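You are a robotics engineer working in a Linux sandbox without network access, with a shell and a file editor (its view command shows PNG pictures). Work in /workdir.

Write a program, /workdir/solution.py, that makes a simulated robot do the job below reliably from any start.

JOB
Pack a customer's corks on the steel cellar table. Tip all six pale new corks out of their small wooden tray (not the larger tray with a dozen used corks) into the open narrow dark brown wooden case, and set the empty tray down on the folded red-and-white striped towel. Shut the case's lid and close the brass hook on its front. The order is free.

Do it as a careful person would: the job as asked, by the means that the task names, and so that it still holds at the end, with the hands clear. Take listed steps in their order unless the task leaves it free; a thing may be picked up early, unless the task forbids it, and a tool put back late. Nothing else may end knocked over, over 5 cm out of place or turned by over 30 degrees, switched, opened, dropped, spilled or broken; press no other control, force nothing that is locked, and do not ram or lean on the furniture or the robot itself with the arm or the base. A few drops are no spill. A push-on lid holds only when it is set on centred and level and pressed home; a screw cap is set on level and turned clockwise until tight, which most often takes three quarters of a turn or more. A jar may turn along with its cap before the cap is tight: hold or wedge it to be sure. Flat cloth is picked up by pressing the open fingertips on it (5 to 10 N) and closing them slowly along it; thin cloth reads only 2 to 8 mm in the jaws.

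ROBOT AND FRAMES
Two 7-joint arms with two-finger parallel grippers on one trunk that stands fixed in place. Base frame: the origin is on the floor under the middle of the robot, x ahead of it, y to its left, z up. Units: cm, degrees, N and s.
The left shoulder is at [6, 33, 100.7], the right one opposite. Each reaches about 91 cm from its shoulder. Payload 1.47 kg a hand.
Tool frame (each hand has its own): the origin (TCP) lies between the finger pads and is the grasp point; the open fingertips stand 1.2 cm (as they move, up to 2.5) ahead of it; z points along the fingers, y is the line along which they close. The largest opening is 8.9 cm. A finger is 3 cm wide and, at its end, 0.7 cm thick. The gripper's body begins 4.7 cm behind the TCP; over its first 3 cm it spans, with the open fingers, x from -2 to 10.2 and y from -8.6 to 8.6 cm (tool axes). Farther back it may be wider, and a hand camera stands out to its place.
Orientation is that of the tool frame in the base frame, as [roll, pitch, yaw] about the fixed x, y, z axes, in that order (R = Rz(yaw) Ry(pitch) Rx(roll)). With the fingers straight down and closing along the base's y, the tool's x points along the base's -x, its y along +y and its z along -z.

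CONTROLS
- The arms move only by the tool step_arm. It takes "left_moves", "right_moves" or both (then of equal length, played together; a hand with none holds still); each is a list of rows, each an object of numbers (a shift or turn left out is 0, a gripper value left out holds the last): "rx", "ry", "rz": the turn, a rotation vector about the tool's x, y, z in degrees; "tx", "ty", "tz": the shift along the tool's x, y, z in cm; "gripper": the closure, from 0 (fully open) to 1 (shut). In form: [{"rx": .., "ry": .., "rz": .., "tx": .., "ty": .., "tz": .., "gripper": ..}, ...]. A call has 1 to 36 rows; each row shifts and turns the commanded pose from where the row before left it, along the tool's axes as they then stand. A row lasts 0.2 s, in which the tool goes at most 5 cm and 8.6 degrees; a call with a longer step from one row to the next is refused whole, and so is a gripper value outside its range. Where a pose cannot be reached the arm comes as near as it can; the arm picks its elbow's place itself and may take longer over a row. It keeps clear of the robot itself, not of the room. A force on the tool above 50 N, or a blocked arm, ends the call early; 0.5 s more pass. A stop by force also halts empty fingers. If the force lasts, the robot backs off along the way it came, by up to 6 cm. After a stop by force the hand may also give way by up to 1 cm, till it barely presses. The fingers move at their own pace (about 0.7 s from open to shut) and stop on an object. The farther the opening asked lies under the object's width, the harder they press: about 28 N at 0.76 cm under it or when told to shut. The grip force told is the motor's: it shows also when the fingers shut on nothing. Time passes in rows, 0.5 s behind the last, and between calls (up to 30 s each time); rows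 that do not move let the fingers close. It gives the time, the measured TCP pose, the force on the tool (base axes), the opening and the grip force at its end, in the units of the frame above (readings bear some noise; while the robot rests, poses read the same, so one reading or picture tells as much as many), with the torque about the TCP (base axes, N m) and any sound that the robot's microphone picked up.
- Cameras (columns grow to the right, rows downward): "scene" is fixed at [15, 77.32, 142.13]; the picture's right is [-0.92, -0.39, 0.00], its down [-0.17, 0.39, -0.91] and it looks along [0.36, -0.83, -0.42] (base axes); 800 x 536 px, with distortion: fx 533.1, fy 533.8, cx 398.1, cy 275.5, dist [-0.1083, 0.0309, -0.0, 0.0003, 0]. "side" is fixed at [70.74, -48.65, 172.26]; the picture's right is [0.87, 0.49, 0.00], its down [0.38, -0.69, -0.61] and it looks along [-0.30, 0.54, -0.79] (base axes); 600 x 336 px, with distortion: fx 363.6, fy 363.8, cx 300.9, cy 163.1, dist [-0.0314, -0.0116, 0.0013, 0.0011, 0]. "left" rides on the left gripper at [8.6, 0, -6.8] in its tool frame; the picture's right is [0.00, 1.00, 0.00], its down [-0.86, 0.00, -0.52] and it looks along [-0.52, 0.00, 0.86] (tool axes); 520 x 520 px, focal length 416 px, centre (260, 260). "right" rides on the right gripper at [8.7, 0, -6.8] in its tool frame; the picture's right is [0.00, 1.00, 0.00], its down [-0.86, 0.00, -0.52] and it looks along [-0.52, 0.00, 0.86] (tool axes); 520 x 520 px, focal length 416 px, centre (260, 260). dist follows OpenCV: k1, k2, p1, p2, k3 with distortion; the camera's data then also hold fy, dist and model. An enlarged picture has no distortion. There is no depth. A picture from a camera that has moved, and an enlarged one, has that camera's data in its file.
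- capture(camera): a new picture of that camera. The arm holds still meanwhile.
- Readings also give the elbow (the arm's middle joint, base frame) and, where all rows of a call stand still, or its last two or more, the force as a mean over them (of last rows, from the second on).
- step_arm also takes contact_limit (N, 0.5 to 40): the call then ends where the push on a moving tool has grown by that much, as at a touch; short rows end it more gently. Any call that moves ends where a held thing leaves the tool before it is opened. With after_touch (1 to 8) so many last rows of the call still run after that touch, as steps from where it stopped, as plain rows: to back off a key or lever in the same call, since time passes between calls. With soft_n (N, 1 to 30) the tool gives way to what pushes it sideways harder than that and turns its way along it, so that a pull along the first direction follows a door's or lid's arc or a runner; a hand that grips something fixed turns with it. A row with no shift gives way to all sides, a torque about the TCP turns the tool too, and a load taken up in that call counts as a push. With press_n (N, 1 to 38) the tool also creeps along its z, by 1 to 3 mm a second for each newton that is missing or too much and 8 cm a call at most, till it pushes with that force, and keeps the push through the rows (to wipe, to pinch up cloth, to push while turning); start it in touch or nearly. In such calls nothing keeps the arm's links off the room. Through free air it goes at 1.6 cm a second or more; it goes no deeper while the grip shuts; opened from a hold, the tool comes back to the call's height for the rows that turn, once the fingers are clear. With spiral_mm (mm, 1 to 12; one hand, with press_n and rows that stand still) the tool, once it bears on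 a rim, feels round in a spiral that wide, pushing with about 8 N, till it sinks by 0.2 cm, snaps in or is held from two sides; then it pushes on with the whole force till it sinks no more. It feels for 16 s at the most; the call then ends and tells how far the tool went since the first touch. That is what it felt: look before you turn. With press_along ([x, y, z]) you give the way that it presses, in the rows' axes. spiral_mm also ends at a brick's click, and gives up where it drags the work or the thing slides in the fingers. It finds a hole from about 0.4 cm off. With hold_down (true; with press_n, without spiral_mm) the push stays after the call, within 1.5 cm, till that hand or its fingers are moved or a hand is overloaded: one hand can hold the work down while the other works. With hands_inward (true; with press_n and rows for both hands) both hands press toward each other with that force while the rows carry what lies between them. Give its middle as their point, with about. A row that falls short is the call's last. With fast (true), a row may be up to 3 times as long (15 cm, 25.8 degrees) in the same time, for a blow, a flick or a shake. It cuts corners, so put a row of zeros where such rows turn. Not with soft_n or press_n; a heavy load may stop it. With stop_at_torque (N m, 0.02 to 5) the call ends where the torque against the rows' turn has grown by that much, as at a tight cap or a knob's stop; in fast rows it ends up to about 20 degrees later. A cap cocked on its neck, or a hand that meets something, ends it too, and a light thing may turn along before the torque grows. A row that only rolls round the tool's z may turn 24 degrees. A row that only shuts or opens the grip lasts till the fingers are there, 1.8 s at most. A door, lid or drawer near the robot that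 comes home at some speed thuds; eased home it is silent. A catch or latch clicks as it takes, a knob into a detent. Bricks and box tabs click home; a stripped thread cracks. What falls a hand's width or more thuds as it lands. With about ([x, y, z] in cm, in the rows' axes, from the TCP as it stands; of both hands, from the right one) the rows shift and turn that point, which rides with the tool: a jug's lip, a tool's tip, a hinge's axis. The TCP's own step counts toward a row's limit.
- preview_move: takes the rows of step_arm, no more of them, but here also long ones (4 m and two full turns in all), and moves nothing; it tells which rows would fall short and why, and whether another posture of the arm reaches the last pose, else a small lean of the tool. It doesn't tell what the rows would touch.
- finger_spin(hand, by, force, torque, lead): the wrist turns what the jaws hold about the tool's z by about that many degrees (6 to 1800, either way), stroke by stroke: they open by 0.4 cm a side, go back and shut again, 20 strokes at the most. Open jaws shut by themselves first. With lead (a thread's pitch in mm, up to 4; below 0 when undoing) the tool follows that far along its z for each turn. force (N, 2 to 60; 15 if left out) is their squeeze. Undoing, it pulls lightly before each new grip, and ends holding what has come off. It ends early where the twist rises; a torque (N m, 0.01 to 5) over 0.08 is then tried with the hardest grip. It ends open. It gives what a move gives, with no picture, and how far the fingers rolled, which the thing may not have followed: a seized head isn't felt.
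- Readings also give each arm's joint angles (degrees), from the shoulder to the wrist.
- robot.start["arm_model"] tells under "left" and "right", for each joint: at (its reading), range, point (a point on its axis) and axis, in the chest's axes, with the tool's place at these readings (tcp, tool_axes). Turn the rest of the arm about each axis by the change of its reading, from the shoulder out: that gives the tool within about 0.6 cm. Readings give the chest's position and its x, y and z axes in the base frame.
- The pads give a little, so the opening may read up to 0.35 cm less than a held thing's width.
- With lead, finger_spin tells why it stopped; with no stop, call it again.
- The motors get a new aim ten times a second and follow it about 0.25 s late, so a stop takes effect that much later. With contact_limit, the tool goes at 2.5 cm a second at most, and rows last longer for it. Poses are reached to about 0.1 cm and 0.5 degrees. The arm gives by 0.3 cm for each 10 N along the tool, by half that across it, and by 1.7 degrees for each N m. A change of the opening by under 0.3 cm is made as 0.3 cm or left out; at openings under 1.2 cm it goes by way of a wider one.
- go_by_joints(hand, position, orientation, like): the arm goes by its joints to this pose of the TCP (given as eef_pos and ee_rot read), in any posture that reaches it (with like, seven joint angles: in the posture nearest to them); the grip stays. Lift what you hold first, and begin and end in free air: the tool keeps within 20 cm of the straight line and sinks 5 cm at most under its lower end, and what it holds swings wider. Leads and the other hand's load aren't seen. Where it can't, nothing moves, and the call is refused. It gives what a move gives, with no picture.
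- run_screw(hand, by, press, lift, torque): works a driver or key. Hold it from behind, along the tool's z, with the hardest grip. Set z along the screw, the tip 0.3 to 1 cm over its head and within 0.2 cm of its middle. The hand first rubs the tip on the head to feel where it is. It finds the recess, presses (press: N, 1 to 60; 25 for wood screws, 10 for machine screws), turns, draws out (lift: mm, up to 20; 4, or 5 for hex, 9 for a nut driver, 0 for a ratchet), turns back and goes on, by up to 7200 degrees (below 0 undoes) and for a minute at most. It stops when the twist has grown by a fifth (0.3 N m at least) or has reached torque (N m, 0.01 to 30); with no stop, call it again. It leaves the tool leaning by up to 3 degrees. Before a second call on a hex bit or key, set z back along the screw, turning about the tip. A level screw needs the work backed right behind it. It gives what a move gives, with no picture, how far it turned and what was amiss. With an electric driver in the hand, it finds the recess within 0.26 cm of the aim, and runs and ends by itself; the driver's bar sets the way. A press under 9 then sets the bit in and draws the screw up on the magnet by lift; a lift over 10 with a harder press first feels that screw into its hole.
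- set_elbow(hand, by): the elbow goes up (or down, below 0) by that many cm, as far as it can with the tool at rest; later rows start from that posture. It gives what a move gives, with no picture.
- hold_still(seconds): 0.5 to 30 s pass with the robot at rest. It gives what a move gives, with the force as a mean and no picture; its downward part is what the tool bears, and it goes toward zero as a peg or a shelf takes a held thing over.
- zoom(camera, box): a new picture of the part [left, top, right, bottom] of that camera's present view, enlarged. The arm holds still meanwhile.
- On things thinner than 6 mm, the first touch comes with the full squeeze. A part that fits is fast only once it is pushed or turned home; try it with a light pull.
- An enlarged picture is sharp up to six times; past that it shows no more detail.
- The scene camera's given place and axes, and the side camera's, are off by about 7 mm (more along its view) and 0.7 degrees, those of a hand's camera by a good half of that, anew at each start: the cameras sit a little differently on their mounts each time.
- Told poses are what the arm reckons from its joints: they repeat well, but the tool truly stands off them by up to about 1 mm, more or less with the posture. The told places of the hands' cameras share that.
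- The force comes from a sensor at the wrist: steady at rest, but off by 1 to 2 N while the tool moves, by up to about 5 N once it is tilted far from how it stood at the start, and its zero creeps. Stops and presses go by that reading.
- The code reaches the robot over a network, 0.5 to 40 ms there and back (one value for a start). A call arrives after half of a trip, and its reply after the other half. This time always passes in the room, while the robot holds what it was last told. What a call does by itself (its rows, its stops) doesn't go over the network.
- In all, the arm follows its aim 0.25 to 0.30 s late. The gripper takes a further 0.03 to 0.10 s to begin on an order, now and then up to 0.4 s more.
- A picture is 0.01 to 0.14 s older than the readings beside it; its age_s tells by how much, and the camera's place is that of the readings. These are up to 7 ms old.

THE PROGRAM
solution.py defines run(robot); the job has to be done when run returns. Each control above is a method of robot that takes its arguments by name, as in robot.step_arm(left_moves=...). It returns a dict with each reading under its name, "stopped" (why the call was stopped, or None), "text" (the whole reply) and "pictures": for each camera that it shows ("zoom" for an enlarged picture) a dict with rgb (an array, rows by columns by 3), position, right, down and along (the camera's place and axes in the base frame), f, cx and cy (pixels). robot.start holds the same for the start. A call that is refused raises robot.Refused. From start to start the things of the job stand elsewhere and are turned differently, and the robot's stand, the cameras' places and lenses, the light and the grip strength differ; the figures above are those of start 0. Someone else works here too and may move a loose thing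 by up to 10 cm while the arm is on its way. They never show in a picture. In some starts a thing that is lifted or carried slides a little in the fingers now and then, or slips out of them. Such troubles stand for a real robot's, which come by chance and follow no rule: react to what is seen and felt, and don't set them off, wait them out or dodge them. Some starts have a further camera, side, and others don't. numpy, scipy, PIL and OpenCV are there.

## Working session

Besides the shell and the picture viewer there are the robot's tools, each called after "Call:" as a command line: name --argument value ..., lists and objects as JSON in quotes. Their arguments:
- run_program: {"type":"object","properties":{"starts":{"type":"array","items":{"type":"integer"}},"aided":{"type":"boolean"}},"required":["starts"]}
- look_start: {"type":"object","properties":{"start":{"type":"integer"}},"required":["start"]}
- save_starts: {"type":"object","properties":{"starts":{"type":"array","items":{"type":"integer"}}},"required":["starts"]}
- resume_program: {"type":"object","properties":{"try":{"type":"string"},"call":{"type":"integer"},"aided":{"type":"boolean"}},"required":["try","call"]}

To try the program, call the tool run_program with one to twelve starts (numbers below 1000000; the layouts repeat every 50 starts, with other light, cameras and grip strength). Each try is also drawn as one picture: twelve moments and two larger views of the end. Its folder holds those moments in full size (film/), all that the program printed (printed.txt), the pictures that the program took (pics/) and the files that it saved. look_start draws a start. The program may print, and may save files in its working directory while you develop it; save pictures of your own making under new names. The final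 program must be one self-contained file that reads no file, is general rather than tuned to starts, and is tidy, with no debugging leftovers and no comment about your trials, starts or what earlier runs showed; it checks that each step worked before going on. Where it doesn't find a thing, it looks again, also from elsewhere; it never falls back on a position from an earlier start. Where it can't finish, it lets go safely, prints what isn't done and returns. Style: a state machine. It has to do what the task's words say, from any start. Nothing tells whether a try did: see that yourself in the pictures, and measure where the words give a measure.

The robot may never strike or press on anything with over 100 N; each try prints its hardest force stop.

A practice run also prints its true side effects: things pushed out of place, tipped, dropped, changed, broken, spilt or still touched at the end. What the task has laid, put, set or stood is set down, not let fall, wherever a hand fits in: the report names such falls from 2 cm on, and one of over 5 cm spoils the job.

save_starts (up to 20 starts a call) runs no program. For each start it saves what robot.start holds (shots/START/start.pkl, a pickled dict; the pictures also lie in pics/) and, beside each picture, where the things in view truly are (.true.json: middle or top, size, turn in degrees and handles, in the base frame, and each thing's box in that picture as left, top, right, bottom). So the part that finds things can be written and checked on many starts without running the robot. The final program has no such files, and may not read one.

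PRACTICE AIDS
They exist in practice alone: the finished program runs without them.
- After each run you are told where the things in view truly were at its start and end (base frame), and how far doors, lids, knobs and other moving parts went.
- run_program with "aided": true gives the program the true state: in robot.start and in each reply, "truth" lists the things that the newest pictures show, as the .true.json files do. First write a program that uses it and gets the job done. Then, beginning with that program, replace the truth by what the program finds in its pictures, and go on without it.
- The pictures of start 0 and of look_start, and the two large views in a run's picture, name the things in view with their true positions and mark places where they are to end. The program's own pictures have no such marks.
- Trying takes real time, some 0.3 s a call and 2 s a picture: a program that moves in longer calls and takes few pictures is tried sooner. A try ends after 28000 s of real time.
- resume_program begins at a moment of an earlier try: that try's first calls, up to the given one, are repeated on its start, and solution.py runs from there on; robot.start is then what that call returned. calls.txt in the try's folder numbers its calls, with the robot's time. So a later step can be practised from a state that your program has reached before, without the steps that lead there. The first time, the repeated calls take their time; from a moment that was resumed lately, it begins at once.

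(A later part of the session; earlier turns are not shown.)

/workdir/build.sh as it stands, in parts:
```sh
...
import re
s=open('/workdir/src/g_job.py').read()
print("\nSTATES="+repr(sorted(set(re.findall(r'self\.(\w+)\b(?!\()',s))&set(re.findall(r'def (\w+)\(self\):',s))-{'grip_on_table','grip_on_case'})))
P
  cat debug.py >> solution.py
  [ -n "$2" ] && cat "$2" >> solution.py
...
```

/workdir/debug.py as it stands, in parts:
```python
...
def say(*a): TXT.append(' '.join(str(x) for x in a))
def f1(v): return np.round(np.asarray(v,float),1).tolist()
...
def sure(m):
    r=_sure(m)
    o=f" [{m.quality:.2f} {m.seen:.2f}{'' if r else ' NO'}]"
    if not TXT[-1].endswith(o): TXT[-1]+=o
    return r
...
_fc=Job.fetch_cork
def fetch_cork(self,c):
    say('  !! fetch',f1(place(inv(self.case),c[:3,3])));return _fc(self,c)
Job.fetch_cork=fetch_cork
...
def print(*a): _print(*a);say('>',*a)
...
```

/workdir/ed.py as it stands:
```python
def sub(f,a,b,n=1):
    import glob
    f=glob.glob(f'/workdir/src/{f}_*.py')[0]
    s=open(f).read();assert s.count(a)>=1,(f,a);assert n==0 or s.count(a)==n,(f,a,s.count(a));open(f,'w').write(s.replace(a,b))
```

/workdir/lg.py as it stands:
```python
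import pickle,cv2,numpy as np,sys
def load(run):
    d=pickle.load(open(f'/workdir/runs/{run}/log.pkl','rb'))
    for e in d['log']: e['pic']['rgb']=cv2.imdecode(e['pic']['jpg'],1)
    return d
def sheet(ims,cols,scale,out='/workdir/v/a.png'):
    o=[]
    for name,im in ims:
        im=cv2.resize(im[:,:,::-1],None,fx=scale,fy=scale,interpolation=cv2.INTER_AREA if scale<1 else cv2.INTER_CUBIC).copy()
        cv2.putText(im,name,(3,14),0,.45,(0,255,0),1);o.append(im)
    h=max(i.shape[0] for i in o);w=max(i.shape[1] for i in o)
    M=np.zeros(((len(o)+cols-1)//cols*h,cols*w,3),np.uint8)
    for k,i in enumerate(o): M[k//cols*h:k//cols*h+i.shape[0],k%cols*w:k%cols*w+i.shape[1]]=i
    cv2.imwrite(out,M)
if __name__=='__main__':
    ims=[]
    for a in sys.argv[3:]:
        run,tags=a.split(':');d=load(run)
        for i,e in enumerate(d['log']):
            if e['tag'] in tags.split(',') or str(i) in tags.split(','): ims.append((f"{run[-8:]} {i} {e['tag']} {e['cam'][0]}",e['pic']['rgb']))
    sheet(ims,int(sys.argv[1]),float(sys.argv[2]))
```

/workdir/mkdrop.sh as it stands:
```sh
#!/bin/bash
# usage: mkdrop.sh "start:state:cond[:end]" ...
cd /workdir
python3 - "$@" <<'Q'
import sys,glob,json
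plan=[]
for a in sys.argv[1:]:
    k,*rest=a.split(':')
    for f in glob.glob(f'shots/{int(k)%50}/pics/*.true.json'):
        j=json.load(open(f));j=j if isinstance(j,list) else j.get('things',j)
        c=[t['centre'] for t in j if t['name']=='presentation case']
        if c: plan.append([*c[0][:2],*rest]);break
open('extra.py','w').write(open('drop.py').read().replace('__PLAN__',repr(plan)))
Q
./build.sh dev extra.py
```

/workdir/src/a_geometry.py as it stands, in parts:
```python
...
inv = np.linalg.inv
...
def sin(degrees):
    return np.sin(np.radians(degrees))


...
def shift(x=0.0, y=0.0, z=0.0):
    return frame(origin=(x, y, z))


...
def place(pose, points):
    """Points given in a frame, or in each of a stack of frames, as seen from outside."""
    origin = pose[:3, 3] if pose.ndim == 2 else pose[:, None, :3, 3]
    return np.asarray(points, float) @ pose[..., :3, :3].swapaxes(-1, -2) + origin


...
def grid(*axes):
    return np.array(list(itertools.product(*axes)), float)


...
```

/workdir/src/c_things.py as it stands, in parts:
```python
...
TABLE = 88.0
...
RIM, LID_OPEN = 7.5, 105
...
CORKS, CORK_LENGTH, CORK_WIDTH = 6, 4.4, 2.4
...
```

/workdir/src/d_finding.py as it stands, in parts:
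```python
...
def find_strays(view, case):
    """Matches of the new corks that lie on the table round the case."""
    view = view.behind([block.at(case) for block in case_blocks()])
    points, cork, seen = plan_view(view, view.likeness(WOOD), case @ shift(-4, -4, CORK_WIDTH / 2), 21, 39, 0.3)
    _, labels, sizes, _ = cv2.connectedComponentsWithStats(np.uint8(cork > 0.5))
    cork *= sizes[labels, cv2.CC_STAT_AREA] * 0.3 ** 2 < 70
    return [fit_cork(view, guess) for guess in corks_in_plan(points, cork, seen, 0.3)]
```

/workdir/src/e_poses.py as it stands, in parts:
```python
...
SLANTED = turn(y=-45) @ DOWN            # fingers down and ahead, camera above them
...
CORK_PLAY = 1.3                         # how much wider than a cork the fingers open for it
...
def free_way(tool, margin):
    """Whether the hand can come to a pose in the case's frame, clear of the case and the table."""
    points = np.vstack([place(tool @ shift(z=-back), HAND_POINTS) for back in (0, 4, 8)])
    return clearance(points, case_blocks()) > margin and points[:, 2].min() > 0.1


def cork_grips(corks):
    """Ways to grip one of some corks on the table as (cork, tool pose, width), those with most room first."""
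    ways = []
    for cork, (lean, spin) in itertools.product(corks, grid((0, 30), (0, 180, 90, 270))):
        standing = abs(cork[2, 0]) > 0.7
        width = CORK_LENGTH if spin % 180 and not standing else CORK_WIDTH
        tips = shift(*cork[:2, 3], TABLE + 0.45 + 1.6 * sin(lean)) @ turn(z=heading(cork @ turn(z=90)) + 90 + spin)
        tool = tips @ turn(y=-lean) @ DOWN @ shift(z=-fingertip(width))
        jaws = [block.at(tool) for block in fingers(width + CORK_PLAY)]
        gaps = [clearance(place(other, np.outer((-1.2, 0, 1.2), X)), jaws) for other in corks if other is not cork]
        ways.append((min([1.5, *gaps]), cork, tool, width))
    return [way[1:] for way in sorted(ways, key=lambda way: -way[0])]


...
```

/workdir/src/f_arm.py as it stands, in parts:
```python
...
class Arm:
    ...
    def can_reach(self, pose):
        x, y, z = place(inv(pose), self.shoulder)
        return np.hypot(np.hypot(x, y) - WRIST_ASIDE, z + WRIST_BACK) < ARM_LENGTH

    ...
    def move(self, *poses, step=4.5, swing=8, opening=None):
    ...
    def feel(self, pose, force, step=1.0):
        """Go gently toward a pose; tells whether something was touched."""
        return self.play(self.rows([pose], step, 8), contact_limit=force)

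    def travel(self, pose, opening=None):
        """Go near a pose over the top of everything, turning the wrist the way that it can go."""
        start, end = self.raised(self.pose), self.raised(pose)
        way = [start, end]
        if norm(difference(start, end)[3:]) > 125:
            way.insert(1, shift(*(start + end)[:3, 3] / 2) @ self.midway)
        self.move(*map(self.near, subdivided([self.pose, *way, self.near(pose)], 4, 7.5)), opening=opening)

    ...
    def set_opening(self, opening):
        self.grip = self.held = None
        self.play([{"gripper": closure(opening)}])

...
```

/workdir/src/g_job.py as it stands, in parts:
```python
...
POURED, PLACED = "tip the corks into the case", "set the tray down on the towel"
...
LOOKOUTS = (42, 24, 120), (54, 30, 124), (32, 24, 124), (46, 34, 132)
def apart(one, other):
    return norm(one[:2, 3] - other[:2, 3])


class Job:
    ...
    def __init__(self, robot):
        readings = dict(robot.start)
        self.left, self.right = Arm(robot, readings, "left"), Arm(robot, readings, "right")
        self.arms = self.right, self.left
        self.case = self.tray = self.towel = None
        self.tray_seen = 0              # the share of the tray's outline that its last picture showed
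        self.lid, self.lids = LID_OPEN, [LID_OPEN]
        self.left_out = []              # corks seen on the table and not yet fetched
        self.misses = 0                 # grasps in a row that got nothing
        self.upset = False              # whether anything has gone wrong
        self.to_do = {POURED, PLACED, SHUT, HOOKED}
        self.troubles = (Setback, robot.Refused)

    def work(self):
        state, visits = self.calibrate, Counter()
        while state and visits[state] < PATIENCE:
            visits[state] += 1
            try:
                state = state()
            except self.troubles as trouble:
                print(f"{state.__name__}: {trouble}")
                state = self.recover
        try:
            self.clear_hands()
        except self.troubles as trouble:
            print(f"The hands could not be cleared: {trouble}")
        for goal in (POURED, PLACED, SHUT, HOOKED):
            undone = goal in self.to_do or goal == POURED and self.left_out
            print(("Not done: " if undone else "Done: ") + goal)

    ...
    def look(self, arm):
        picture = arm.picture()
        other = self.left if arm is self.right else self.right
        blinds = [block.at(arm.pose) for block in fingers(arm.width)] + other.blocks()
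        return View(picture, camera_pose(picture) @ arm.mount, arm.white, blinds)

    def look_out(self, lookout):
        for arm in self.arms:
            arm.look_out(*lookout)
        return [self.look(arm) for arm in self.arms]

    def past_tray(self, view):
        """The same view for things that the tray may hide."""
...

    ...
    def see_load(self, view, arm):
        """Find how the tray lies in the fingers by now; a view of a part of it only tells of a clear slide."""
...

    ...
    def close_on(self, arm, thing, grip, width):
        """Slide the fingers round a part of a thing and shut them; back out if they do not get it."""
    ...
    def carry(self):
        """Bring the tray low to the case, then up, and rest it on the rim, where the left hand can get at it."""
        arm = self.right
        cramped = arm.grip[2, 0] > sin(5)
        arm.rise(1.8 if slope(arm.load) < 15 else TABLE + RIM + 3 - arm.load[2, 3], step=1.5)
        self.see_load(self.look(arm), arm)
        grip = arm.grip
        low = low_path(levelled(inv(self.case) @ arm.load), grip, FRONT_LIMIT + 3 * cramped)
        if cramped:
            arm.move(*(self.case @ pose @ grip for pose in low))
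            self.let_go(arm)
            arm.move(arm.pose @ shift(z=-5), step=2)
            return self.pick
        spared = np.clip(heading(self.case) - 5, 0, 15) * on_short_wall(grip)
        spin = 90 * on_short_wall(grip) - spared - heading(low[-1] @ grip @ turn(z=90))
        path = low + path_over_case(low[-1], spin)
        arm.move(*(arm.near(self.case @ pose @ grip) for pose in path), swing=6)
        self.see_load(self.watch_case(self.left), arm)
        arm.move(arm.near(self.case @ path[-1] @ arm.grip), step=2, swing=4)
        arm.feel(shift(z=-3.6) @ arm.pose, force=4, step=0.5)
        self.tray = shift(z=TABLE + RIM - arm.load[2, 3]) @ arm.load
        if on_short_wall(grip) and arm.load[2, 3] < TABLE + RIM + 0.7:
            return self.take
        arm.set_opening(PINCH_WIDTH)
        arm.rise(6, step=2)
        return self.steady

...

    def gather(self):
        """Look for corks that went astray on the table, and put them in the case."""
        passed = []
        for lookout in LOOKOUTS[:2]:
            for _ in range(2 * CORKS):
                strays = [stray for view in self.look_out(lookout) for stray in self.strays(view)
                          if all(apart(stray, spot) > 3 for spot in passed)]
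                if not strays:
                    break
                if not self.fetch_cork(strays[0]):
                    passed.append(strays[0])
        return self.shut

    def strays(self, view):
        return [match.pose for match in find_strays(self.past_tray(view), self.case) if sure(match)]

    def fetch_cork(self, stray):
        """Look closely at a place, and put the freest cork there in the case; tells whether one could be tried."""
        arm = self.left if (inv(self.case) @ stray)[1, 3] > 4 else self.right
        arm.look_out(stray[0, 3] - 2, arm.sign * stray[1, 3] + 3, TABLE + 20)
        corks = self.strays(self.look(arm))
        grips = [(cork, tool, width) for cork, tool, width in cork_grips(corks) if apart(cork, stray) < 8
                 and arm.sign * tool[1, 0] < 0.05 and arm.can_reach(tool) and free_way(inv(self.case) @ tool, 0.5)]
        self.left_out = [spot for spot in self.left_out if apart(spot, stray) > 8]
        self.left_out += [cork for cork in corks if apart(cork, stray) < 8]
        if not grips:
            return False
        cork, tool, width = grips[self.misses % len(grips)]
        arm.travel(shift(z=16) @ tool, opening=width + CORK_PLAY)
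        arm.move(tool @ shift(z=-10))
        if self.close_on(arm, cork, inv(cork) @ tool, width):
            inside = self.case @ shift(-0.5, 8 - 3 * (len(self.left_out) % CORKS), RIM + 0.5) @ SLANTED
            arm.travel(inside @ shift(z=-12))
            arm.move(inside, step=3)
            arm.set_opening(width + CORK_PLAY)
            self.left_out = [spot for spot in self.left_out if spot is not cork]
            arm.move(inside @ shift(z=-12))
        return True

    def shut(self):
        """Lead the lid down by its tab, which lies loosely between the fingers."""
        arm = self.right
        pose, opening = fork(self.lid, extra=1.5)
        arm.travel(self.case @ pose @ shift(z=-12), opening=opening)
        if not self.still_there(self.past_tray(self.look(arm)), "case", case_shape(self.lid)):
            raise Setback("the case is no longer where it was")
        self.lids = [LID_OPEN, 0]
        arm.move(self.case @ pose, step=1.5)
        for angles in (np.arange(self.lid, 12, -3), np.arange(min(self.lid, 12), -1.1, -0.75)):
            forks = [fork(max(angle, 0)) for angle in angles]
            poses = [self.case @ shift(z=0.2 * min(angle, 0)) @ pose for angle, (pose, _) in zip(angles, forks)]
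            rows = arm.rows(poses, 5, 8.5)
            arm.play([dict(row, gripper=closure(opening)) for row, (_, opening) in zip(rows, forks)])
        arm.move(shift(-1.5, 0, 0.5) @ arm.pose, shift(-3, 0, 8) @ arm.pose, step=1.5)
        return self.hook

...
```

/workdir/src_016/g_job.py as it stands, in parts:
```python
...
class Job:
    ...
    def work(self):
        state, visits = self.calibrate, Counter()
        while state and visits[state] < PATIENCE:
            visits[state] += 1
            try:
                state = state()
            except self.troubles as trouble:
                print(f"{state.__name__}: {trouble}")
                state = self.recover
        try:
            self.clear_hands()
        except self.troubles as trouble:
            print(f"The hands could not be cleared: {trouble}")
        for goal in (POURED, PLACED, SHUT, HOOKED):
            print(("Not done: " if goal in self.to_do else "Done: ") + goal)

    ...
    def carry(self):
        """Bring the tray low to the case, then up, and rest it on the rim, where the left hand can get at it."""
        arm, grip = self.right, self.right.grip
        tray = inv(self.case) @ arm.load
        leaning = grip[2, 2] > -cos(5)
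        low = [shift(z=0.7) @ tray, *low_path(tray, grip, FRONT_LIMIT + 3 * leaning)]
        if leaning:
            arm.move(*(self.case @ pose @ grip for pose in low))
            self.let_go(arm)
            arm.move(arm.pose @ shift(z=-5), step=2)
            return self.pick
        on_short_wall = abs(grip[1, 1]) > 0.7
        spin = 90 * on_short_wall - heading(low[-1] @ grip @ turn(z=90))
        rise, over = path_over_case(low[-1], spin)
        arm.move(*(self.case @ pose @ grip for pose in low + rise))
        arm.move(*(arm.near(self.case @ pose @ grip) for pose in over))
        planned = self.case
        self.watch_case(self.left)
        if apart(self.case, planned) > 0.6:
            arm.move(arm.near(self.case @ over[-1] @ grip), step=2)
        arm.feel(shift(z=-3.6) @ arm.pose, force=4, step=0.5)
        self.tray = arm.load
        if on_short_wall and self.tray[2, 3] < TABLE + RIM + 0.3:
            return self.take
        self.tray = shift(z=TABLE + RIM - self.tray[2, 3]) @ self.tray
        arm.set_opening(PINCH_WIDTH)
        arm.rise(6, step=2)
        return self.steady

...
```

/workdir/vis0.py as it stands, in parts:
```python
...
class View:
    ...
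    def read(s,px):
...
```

Call:
run_program --starts '[57,12,63,59,54,58]' --aided true

```text
start 57: the program ran to its end; ended at 146 s after 76 calls; force stops 0; side effects: none; picture: runs/020_start57/film.png
truly, at the start (base frame, cm): cork tray middle [63.6, -19.8, 89.1], turned 174.0 degrees; presentation case middle [71.3, 3.0, 91.7], turned -90.0 degrees; new cork middle [68.4, -17.5, 90.8], turned 124.0 degrees; new cork middle [63.9, -17.0, 90.8], turned 176.0 degrees; new cork middle [59.4, -16.5, 90.8], turned -131.0 degrees; new cork middle [67.8, -23.1, 90.8], turned 159.0 degrees; new cork middle [63.3, -22.6, 90.8], turned -105.0 degrees; new cork middle [58.8, -22.1, 90.8], turned 28.0 degrees; folded tea towel middle [71.3, 25.0, 88.8], turned 90.0 degrees; sommelier case lid middle [79.3, 3.0, 100.9], turned to 105.0 degrees (shut 0.0, open 105.0); sommelier case hook middle [64.8, 4.7, 92.6], turned to 70.0 degrees (shut 0.0, open 70.0)
truly, at the end (base frame, cm): cork tray middle [71.3, 24.8, 90.7], turned -90.0 degrees; presentation case middle [71.5, 2.7, 91.7], turned -89.0 degrees; new cork middle [68.0, 11.7, 90.9], turned -68.0 degrees; new cork middle [73.5, 6.6, 89.8], turned 87.0 degrees; new cork middle [74.0, -2.8, 89.8], turned -80.0 degrees; new cork middle [72.9, 12.5, 89.8], turned 93.0 degrees; new cork middle [73.6, 3.5, 89.8], turned 99.0 degrees; new cork middle [73.8, -0.2, 89.8], turned 97.0 degrees; folded tea towel middle [71.3, 25.0, 88.8], turned 90.0 degrees; sommelier case lid middle [71.4, 2.7, 96.3], turned to -0.0 degrees (shut 0.0, open 105.0); sommelier case hook middle [64.9, 3.1, 94.1], turned to 0.0 degrees (shut 0.0, open 70.0); used cork middle [97.8, 21.0, 90.8], turned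 -22.0 degrees
truly, parts that move: sommelier case lid turns from 0 (shut) to 105 (open) degrees: 105 at the start, -0 to 105 on the way, -0 at the end; sommelier case hook turns from 0 (shut) to 70 (open) degrees: 70 at the start, -0 to 70 on the way, 0 at the end; cork mill drawer slides from 0 (shut) to 120 (open) mm: 0 at the start, 0 to 0 on the way, 0 at the end; cork mill front roller turns from 0 (shut) to 360 (open) degrees: 0 at the start, 0 to 0 on the way, 0 at the end; cork mill rear roller turns from 0 (shut) to 360 (open) degrees: 0 at the start, 0 to 0 on the way, 0 at the end
Done: tip the corks into the case
Done: set the tray down on the towel
Done: shut the lid
Done: close the hook

start 12: the program ran to its end; ended at 463 s after 220 calls; force stops 1, the hardest at 56 N; side effects: none; picture: runs/020_start12/film.png
truly, at the start (base frame, cm): cork tray middle [63.5, -19.0, 89.1], turned 180.0 degrees; presentation case middle [63.5, 3.0, 91.7], turned -90.0 degrees; new cork middle [68.0, -16.2, 90.8], turned 130.0 degrees; new cork middle [63.5, -16.2, 90.8], turned -177.0 degrees; new cork middle [59.0, -16.2, 90.8], turned -124.0 degrees; new cork middle [68.0, -21.8, 90.8], turned 165.0 degrees; new cork middle [63.5, -21.8, 90.8], turned -99.0 degrees; new cork middle [59.0, -21.8, 90.8], turned 35.0 degrees; folded tea towel middle [63.5, 25.0, 88.8], turned 90.0 degrees; sommelier case lid middle [71.5, 2.9, 100.9], turned to 105.0 degrees (shut 0.0, open 105.0); sommelier case hook middle [57.0, 4.6, 92.6], turned to 70.0 degrees (shut 0.0, open 70.0)
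truly, at the end (base frame, cm): cork tray middle [63.2, 25.5, 90.8], turned -90.0 degrees; presentation case middle [63.7, 2.6, 91.7], turned -88.0 degrees; new cork middle [62.7, 4.3, 89.8], turned -175.0 degrees; new cork middle [65.9, 0.8, 89.8], turned 95.0 degrees; new cork middle [67.1, 8.2, 89.8], turned -176.0 degrees; new cork middle [64.1, 9.4, 90.8], turned 114.0 degrees; new cork middle [60.1, 3.8, 90.9], turned 169.0 degrees; new cork middle [63.9, 7.0, 91.6], turned -108.0 degrees; folded tea towel middle [63.5, 25.0, 88.8], turned 90.0 degrees; sommelier case lid middle [63.6, 2.5, 96.3], turned to -0.0 degrees (shut 0.0, open 105.0); sommelier case hook middle [57.2, 2.9, 94.1], turned to 0.0 degrees (shut 0.0, open 70.0)
truly, parts that move: sommelier case lid turns from 0 (shut) to 105 (open) degrees: 105 at the start, -0 to 105 on the way, -0 at the end; sommelier case hook turns from 0 (shut) to 70 (open) degrees: 70 at the start, -0 to 70 on the way, 0 at the end; cork mill front roller turns from 0 (shut) to 360 (open) degrees: 0 at the start, 0 to 0 on the way, 0 at the end; cork mill drawer slides from 0 (shut) to 120 (open) mm: 0 at the start, 0 to 0 on the way, 0 at the end; cork mill rear roller turns from 0 (shut) to 360 (open) degrees: 0 at the start, 0 to 0 on the way, 0 at the end; cork mill crank turns from 0 (shut) to 360 (open) degrees: 0 at the start, 0 to 0 on the way, 0 at the end
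carry: the right hand lost its hold
gather: the right arm was stopped: stopped in row 3 (right hand): the force on the tool passed its limit at 56 N (the readings are from after the stop); the commanded pose is now the measured one
Done: tip the corks into the case
Done: set the tray down on the towel
Done: shut the lid
Done: close the hook

start 63: the program ran to its end; ended at 141 s after 74 calls; force stops 0; side effects: none; picture: runs/020_start63/film.png
truly, at the start (base frame, cm): cork tray middle [61.4, -23.1, 89.1], turned -4.0 degrees; presentation case middle [70.3, -2.0, 91.7], turned -90.0 degrees; new cork middle [56.7, -25.6, 90.8], turned -54.0 degrees; new cork middle [61.2, -25.9, 90.8], turned -1.0 degrees; new cork middle [65.7, -26.2, 90.8], turned 52.0 degrees; new cork middle [57.1, -20.0, 90.8], turned -19.0 degrees; new cork middle [61.6, -20.3, 90.8], turned 78.0 degrees; new cork middle [66.1, -20.6, 90.8], turned -149.0 degrees; folded tea towel middle [70.3, 20.0, 88.8], turned 90.0 degrees; sommelier case lid middle [78.3, -2.0, 100.9], turned to 105.0 degrees (shut 0.0, open 105.0); sommelier case hook middle [63.8, -0.3, 92.6], turned to 70.0 degrees (shut 0.0, open 70.0)
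truly, at the end (base frame, cm): cork tray middle [69.7, 19.7, 90.8], turned 90.0 degrees; presentation case middle [70.3, -2.2, 91.7], turned -89.0 degrees; new cork middle [72.2, -5.5, 89.8], turned 85.0 degrees; new cork middle [71.9, -1.6, 89.8], turned 82.0 degrees; new cork middle [72.7, 6.3, 89.8], turned 85.0 degrees; new cork middle [73.2, 2.5, 89.8], turned 174.0 degrees; new cork middle [68.6, 1.4, 89.8], turned -51.0 degrees; new cork middle [68.8, 8.4, 90.9], turned 34.0 degrees; folded tea towel middle [70.3, 20.0, 88.8], turned 90.0 degrees; sommelier case lid middle [70.3, -2.2, 96.3], turned to -0.0 degrees (shut 0.0, open 105.0); sommelier case hook middle [63.8, -1.8, 94.1], turned to 0.0 degrees (shut 0.0, open 70.0); used cork middle [96.8, 16.0, 90.8], turned -22.0 degrees
truly, parts that move: sommelier case lid turns from 0 (shut) to 105 (open) degrees: 105 at the start, -0 to 105 on the way, -0 at the end; sommelier case hook turns from 0 (shut) to 70 (open) degrees: 70 at the start, -0 to 70 on the way, 0 at the end; cork mill drawer slides from 0 (shut) to 120 (open) mm: 0 at the start, 0 to 0 on the way, 0 at the end; cork mill front roller turns from 0 (shut) to 360 (open) degrees: 0 at the start, 0 to 0 on the way, 0 at the end; cork mill rear roller turns from 0 (shut) to 360 (open) degrees: 0 at the start, 0 to 0 on the way, 0 at the end; cork mill crank turns from 0 (shut) to 360 (open) degrees: 0 at the start, 0 to 0 on the way, 0 at the end
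Done: tip the corks into the case
Done: set the tray down on the towel
Done: shut the lid
Done: close the hook

start 59: the program ran to its end; ended at 230 s after 115 calls; force stops 0; side effects: none; picture: runs/020_start59/film.png
truly, at the start (base frame, cm): cork tray middle [63.9, -29.0, 89.1], turned -180.0 degrees; presentation case middle [63.9, -7.0, 91.7], turned -90.0 degrees; new cork middle [68.4, -26.2, 90.8], turned 130.0 degrees; new cork middle [63.9, -26.2, 90.8], turned -177.0 degrees; new cork middle [59.4, -26.2, 90.8], turned -124.0 degrees; new cork middle [68.4, -31.8, 90.8], turned 165.0 degrees; new cork middle [63.9, -31.8, 90.8], turned -99.0 degrees; new cork middle [59.4, -31.8, 90.8], turned 35.0 degrees; folded tea towel middle [61.4, 17.1, 88.8], turned 96.0 degrees; sommelier case lid middle [71.9, -7.0, 100.9], turned to 105.0 degrees (shut 0.0, open 105.0); sommelier case hook middle [57.4, -5.4, 92.6], turned to 70.0 degrees (shut 0.0, open 70.0)
truly, at the end (base frame, cm): cork tray middle [60.8, 17.3, 90.8], turned -90.0 degrees; presentation case middle [63.9, -7.0, 91.7], turned -90.0 degrees; new cork middle [66.2, -1.3, 91.4], turned -85.0 degrees; new cork middle [61.8, 2.4, 89.8], turned 95.0 degrees; new cork middle [64.5, -4.2, 89.8], turned -37.0 degrees; new cork middle [65.6, -37.7, 89.1], turned -176.0 degrees; new cork middle [64.3, -0.3, 89.8], turned -60.0 degrees; new cork middle [66.9, -8.0, 89.8], turned 12.0 degrees; folded tea towel middle [61.4, 17.1, 88.8], turned 96.0 degrees; sommelier case lid middle [63.8, -7.0, 96.3], turned to -0.0 degrees (shut 0.0, open 105.0); sommelier case hook middle [57.4, -6.5, 94.0], turned to 0.6 degrees (shut 0.0, open 70.0)
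truly, parts that move: sommelier case lid turns from 0 (shut) to 105 (open) degrees: 105 at the start, -0 to 105 on the way, -0 at the end; sommelier case hook turns from 0 (shut) to 70 (open) degrees: 70 at the start, 0.6 to 70 on the way, 0.6 at the end; cork mill front roller turns from 0 (shut) to 360 (open) degrees: 0 at the start, 0 to 0 on the way, 0 at the end; cork mill drawer slides from 0 (shut) to 120 (open) mm: 0 at the start, 0 to 0 on the way, 0 at the end; cork mill rear roller turns from 0 (shut) to 360 (open) degrees: 0 at the start, 0 to 0 on the way, 0 at the end; cork mill crank turns from 0 (shut) to 360 (open) degrees: 0 at the start, 0 to 0 on the way, 0 at the end
carry: the right hand lost its hold
Done: tip the corks into the case
Done: set the tray down on the towel
Done: shut the lid
Done: close the hook

start 54: the program ran to its end; ended at 164 s after 90 calls; force stops 0; side effects: none; picture: runs/020_start54/film.png
truly, at the start (base frame, cm): cork tray middle [59.2, -30.5, 89.1], turned 90.0 degrees; presentation case middle [63.4, -7.0, 91.7], turned -90.0 degrees; new cork middle [62.0, -35.0, 90.8], turned 40.0 degrees; new cork middle [62.0, -30.5, 90.8], turned 93.0 degrees; new cork middle [62.0, -26.0, 90.8], turned 146.0 degrees; new cork middle [56.4, -35.0, 90.8], turned 75.0 degrees; new cork middle [56.4, -30.5, 90.8], turned 172.0 degrees; new cork middle [56.4, -26.0, 90.8], turned -55.0 degrees; folded tea towel middle [63.4, 15.0, 88.8], turned 90.0 degrees; sommelier case lid middle [71.4, -7.1, 100.9], turned to 105.0 degrees (shut 0.0, open 105.0); sommelier case hook middle [56.9, -5.4, 92.6], turned to 70.0 degrees (shut 0.0, open 70.0)
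truly, at the end (base frame, cm): cork tray middle [63.7, 15.6, 90.8], turned 89.0 degrees; presentation case middle [63.4, -7.1, 91.7], turned -90.0 degrees; new cork middle [65.9, -5.3, 89.8], turned 171.0 degrees; new cork middle [65.7, -0.7, 89.8], turned 102.0 degrees; new cork middle [61.8, 2.7, 89.8], turned 96.0 degrees; new cork middle [67.0, -5.4, 91.9], turned 168.0 degrees; new cork middle [61.1, -3.7, 89.8], turned 38.0 degrees; new cork middle [66.8, 2.1, 90.9], turned 3.0 degrees; folded tea towel middle [63.4, 15.0, 88.8], turned 90.0 degrees; sommelier case lid middle [63.4, -7.2, 96.3], turned to -0.0 degrees (shut 0.0, open 105.0); sommelier case hook middle [56.9, -6.6, 94.1], turned to 0.0 degrees (shut 0.0, open 70.0)
truly, parts that move: sommelier case lid turns from 0 (shut) to 105 (open) degrees: 105 at the start, -0 to 105 on the way, -0 at the end; sommelier case hook turns from 0 (shut) to 70 (open) degrees: 70 at the start, -0 to 70 on the way, 0 at the end; cork mill drawer slides from 0 (shut) to 120 (open) mm: 0 at the start, 0 to 0 on the way, 0 at the end; cork mill front roller turns from 0 (shut) to 360 (open) degrees: 0 at the start, 0 to 0 on the way, 0 at the end; cork mill crank turns from 0 (shut) to 360 (open) degrees: 0 at the start, 0 to 0 on the way, 0 at the end; cork mill rear roller turns from 0 (shut) to 360 (open) degrees: 0 at the start, 0 to 0 on the way, 0 at the end
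Done: tip the corks into the case
Done: set the tray down on the towel
Done: shut the lid
Done: close the hook

start 58: the program ran to its end; ended at 168 s after 85 calls; force stops 0; side effects: none; picture: runs/020_start58/film.png
truly, at the start (base frame, cm): cork tray middle [59.8, -35.7, 89.1], turned -2.0 degrees; presentation case middle [45.4, -7.0, 91.7], turned -90.0 degrees; new cork middle [55.2, -38.3, 90.8], turned -52.0 degrees; new cork middle [59.7, -38.5, 90.8], turned 1.0 degrees; new cork middle [64.2, -38.6, 90.8], turned 54.0 degrees; new cork middle [55.4, -32.7, 90.8], turned -17.0 degrees; new cork middle [59.9, -32.9, 90.8], turned 80.0 degrees; new cork middle [64.4, -33.0, 90.8], turned -147.0 degrees; folded tea towel middle [45.4, 15.0, 88.8], turned 90.0 degrees; sommelier case lid middle [53.4, -7.1, 100.9], turned to 105.0 degrees (shut 0.0, open 105.0); sommelier case hook middle [38.9, -5.4, 92.6], turned to 70.0 degrees (shut 0.0, open 70.0); measuring jug middle [41.9, -47.9, 95.2], turned -90.0 degrees
truly, at the end (base frame, cm): cork tray middle [45.6, 15.6, 90.8], turned 90.0 degrees; presentation case middle [45.4, -7.1, 91.7], turned -90.0 degrees; new cork middle [46.8, -7.6, 89.8], turned 166.0 degrees; new cork middle [47.7, -3.9, 89.8], turned -109.0 degrees; new cork middle [43.0, 3.4, 90.6], turned 90.0 degrees; new cork middle [49.0, -10.8, 89.8], turned -180.0 degrees; new cork middle [46.4, 0.5, 89.8], turned -133.0 degrees; new cork middle [47.7, 1.9, 91.3], turned 90.0 degrees; folded tea towel middle [45.4, 15.0, 88.8], turned 90.0 degrees; sommelier case lid middle [45.4, -7.2, 96.3], turned to -0.0 degrees (shut 0.0, open 105.0); sommelier case hook middle [38.9, -6.7, 94.1], turned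 to 0.0 degrees (shut 0.0, open 70.0); used cork middle [71.9, 11.0, 90.8], turned -22.0 degrees
truly, parts that move: sommelier case lid turns from 0 (shut) to 105 (open) degrees: 105 at the start, -0 to 105 on the way, -0 at the end; sommelier case hook turns from 0 (shut) to 70 (open) degrees: 70 at the start, -0 to 70 on the way, 0 at the end; cork mill front roller turns from 0 (shut) to 360 (open) degrees: 0 at the start, 0 to 0 on the way, 0 at the end; haze meter power switch turns from 0 (shut) to 70 (open) degrees: 0 at the start, 0 to 0 on the way, 0 at the end; haze meter door turns from 0 (shut) to 110 (open) degrees: 0 at the start, 0 to 0 on the way, 0 at the end; cork mill drawer slides from 0 (shut) to 120 (open) mm: 0 at the start, 0 to 0 on the way, 0 at the end; cork mill crank turns from 0 (shut) to 360 (open) degrees: 0 at the start, 0 to 0 on the way, 0 at the end; cork mill rear roller turns from 0 (shut) to 360 (open) degrees: 0 at the start, 0 to 0 on the way, 0 at the end
Done: tip the corks into the case
Done: set the tray down on the towel
Done: shut the lid
Done: close the hook
```

```bash
cd /workdir && cut -c1-200 runs/020_start59/debug.txt | sed -n '8,62p'; grep -B6 -A3 "passed its" runs/020_start12/debug.txt | cut -c1-200 | head -30; python3 rep.py 020 | grep -v "gather" | cut -c1-170
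```

```text
  #4 r
  #5 l [0.70 1.00] tray[-0.1, -0.0, 0.2] [0.73 0.67] case[0.0, 0.0, 0.1] [0.66 1.00] towel[-0.6, 0.5, -6.0]
pick 13.2
  #6 r [0.69 1.00] tray[-0.1, 0.2, 0.0]
  #7 r [0.68 0.44] tray[-0.1, 0.2, -0.2]
  #8 l [0.67 0.64] case[0.1, -0.2, -0.0]
carry 37.8
  #9 r [0.80 0.25]
    r 42.1 [0.2, 0.7, -0.7] 0.0  stopped in row 11 (right hand): the held thing left the tool; the comm
  !! Setback('the right hand lost its hold')
> carry: the right hand lost its hold
recover 42.1
survey 44.7
  #10 r
  #11 l [0.74 0.98] tray[-0.2, -0.1, -0.2] [0.72 0.68] [0.85 0.34] case[0.1, -0.3, -0.4]
pick 50.9
  #12 r [0.71 1.00] tray[-0.2, 0.2, -0.1]
  #13 r [0.77 0.50] tray[-0.1, 0.1, -0.2]
  #14 l [0.66 0.64] case[0.0, -0.2, -0.1]
carry 71.8
  #15 r [0.76 0.23]
  #16 l [0.69 0.57] case[0.0, -0.2, -0.1] [0.65 0.44]
    r 86.6 [-0.1, 0.8, -1.7] 0.61  stopped in row 8 (right hand): the force on the tool changed by as muc
take 86.6
  #17 l [0.61 0.64]
  #18 l [0.79 0.37] tray[-0.0, -0.0, -0.4]
pour 99.8
  #19 l [0.84 0.34]
  #20 r [0.63 0.80] case[0.1, 0.3, -0.1] [0.78 0.63]
    l 119.9 [-2.2, -2.8, 0.4] 0.61 thud 
set_down 124.9
  #21 l [0.91 0.32] [0.64 0.43] towel[-0.6, 0.5, -6.0]
    l 132.9 [-1.3, -2.3, 1.2] 0.61  stopped in row 9 (left hand): the force on the tool changed by as much
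  #22 l [0.72 0.80] tray[0.1, -0.0, -0.1]
count 136.7
  #23 r [0.60 0.95] [0.59 0.95] case[0.1, 0.3, -0.1] corks 4
gather 140.4
  #24 r
  #25 l [0.62 1.00] [0.17 1.00 NO]
  !! fetch [5.7, -18.7, 1.2]
  #26 r [0.57 1.00] [0.63 0.89]
   joints right [15.9, -17.4, -6.6, 96.9, 8.0, 98.4, -169.0] None
  #27 r
  #28 l [0.00 0.00 NO]
  #29 r
  #30 l [0.41 1.00 NO]
shut 190.7
  #31 r [0.64 0.43] case[-0.1, 0.3, 0.5]
hook 211.2
  #32 r [0.85 1.00]
  #33 r [0.92 0.21] case[0.1, 0.3, 0.1]
hook 226.7
  #34 r [0.77 1.00]
> Done: tip the corks into the case
> Done: set the tray down on the towel
  #32 r [0.71 1.00] [0.73 1.00] [0.49 1.00] [0.64 1.00] [0.23 1.00 NO]
    r 192.1 [0.1, 0.2, -0.1] 3.69  stopped in row 3 (right hand): the force on the tool changed by as muc
  #33 r
  #34 l [0.68 1.00] [0.49 1.00] [0.62 1.00] [0.50 1.00] [0.69 1.00] [0.21 1.00 NO]
  !! fetch [2.0, -26.4, 1.2]
  #35 r [0.71 1.00] [0.74 1.00] [0.50 1.00] [0.68 1.00] [0.26 1.00 NO]
    r 208.4 [-0.6, 0.6, 2.9] 3.93  stopped in row 3 (right hand): the force on the tool passed its limit 
  !! Setback('the right arm was stopped: stopped in row 3 (right hand): the force on the tool passed its limit at 56 N (the readings are from after the stop); the commanded pose is now the measured on
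> gather: the right arm was stopped: stopped in row 3 (right hand): the force on the tool passed its limit at 56 N (the readings are from after the stop); the commanded pose is now the measured one
recover 208.4
survey 210.2
  #36 r
   carry r 42.0 [0.0, 0.0, 0.2] 3.2 thud
   carry !! Setback('the right hand lost its hold')
   pick #12 r [0.63 0.63] tray[1.2, -0.1, -2.3]
   pick #13 r [0.35 0.51 NO] tray FAIL
   pick #14 r [0.59 0.66] tray[1.2, -0.1, -2.5]
   pick #15 r [0.36 0.53 NO] tray FAIL
   pick #16 r [0.58 0.66] tray[1.2, -0.2, -2.5]
   pick #17 r [0.37 0.51 NO] tray FAIL
   hook #64 r  case MOVED [0.0, -0.4, 0.0] yaw 1 tilt 0 [0.60 0.95]
020_start57 std ['corks 6'] end 145.8 cpu 24
   carry #10 l SLID [-0.2, 0.1, -1.6] tilt 6 vs 1 [0.66 0.56] case[0.3, -0.1, -0.1] [0.61 0.45]
   carry !! Setback('the right hand lost its hold')
020_start63 std ['corks 6'] end 140.8 cpu 21
   carry #10 l SLID [0.2, 0.1, 1.3] tilt 1 vs 0 [0.75 0.56] case[-0.2, -0.3, -0.1] [0.72 0.40]
   take #11 l SLID [0.2, 0.1, 1.2] tilt 1 vs 0 [0.53 0.65]
   take #12 l SLID [0.2, 0.1, 1.2] tilt 1 vs 0 [0.63 0.46] tray[0.0, -0.1, -0.1]
```

```bash
cd /workdir && python3 lg.py 4 0.6 020_start59:10,23,24,26,27,29 020_start12:12,35
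```

```text
(no output)
```

View /workdir/v/a.png

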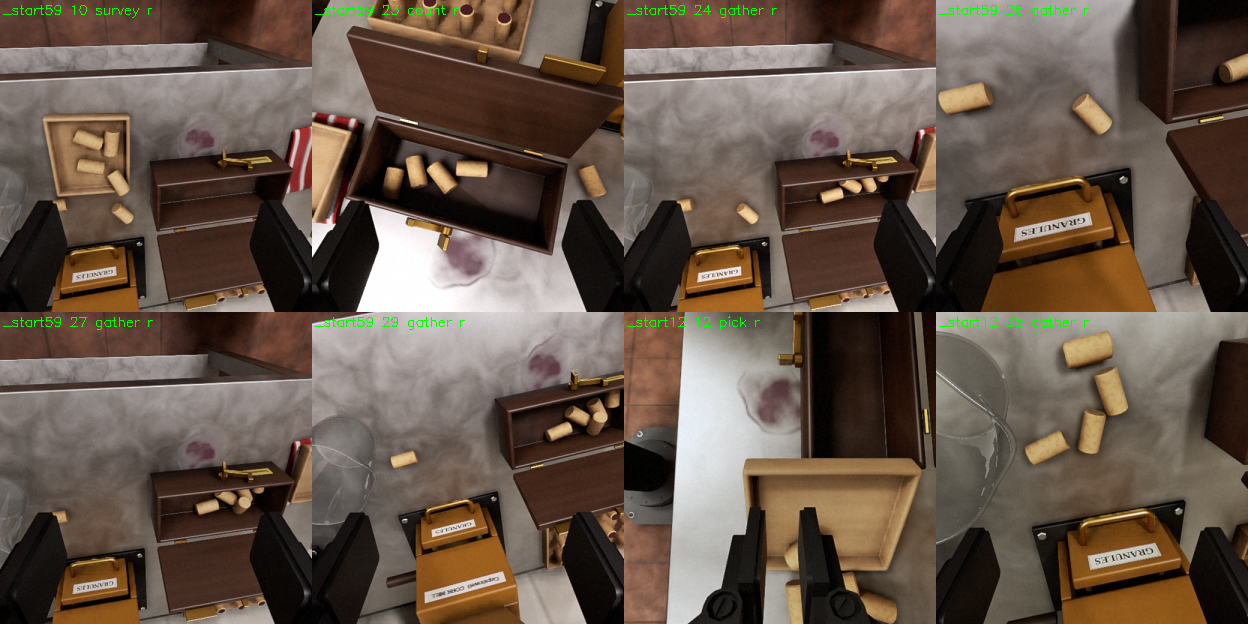

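```bash
cd /workdir && python3 - <<'E'
from ed import sub
s=open('src/g_job.py').read()
def between(a,b,new):
    global s
    i=s.index(a);j=s.index(b,i);s=s[:i]+new+s[j:]
between('    def gather(self):','    def shut(self):','''    def gather(self):
        """Look for corks that went astray on the table, see each from close by, and put it in the case."""
        spots, settled = [], []

        def note(poses):
            for pose in poses:
                if all(apart(pose, spot) > 2 for spot in spots + settled):
                    spots.append(pose)

        for lookout in LOOKOUTS[:4 if self.upset else 2]:
            for view in self.look_out(lookout):
                note(match.pose for match in find_strays(self.past_tray(view), self.case) if match.quality > 0.25)
            for _ in range(3 * CORKS):
                if not spots:
                    break
                spot = spots[0]
                arm = self.left if (inv(self.case) @ spot)[1, 3] > 4 else self.right
                arm.look_out(spot[0, 3] - 5, arm.sign * spot[1, 3] + 4, TABLE + 24)
                corks = [match.pose for match in find_strays(self.past_tray(self.look(arm)), self.case) if sure(match)]
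                spots[:] = [other for other in spots if apart(other, spot) > 6]
                grips = [(cork, tool, width) for cork, tool, width in cork_grips(corks)
                         if apart(cork, spot) < 6 and self.handy(arm, tool)]
                if grips:
                    cork, tool, width = grips[self.misses % len(grips)]
                    if self.fetch_cork(arm, cork, tool, width, 7 - 3 * (len(spots + corks) % CORKS)):
                        corks = [other for other in corks if other is not cork]
                else:
                    near = [cork for cork in corks if apart(cork, spot) < 6]
                    settled += [spot, *near]
                    self.to_do |= {POURED} if near else set()
                note(corks)
            if spots:
                self.to_do.add(POURED)
                break
        return self.shut

    def handy(self, arm, tool):
        """Whether a hand can get to a pose with its camera turned from the things at the back and the side."""
        camera_x, camera_y = tool[:2, 0]
        turned_in = camera_x < 0.35 and arm.sign * camera_y < 0.1
        return turned_in and arm.can_reach(tool @ shift(z=-5)) and free_way(inv(self.case) @ tool, 0.5)

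    def fetch_cork(self, arm, cork, tool, width, along):
        """Put a cork in the case, at a place along it; tells whether the fingers got it."""
        arm.travel(shift(z=22) @ tool, opening=width + CORK_PLAY)
        if arm.feel(tool @ shift(z=-5), force=4) or not self.close_on(arm, cork, inv(cork) @ tool, width):
            self.misses += 1
            return False
        inside = self.case @ shift(-0.5, along, RIM + 0.5) @ SLANTED
        arm.travel(inside @ shift(z=-12))
        arm.feel(inside, force=3)
        arm.set_opening(width + CORK_PLAY)
        arm.move(inside @ shift(z=-12))
        return True

''')
s=s.replace('''        self.left_out = []              # corks seen on the table and not yet fetched
''','')
s=s.replace('''            undone = goal in self.to_do or goal == POURED and self.left_out
            print(("Not done: " if undone else "Done: ") + goal)''','''            print(("Not done: " if goal in self.to_do else "Done: ") + goal)''')
s=s.replace('''        self.see_load(self.look(arm), arm)
        grip = arm.grip
        low =''','''        low =''')
s=s.replace('''        arm = self.right
        cramped = arm.grip[2, 0] > sin(5)''','''        arm, grip = self.right, self.right.grip
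        cramped = grip[2, 0] > sin(5)''')
s=s.replace('''        if arm.feel(tool @ shift(z=-5), force=4) or not self.close_on(arm, cork, inv(cork) @ tool, width):
            self.misses += 1
            return False
''','''        if not self.close_on(arm, cork, inv(cork) @ tool, width):
            return False
''')
open('src/g_job.py','w').write(s)
sub('e','grid((0, 30), (0, 180, 90, 270))','grid((0, -15, 30), (0, 180, 90, 270))')
sub('e','TABLE + 0.45 + 1.6 * sin(lean)','TABLE + 0.45 + 1.6 * abs(sin(lean))')
sub('d','case @ shift(-4, -4, CORK_WIDTH / 2), 21, 39, 0.3)','case @ shift(-6, -4, CORK_WIDTH / 2), 19, 39, 0.3)')
s=open('debug.py').read()
s=s.replace('''def fetch_cork(self,c):
    say('  !! fetch',f1(place(inv(self.case),c[:3,3])));return _fc(self,c)''','''def fetch_cork(self,a,c,t,w,y):
    say('  !! fetch',f1(place(inv(self.case),c[:3,3])),w,f1(t[:3,0]),y);return _fc(self,a,c,t,w,y)''')
open('debug.py','w').write(s)
E
./mkdrop.sh "12:carry:y>-14" "9:none:0" "10:carry:z>10" "14:carry:z>10" "20:carry:z>8" "25:carry:z>10.4 and y>-18"
```

```text
(no output)
```

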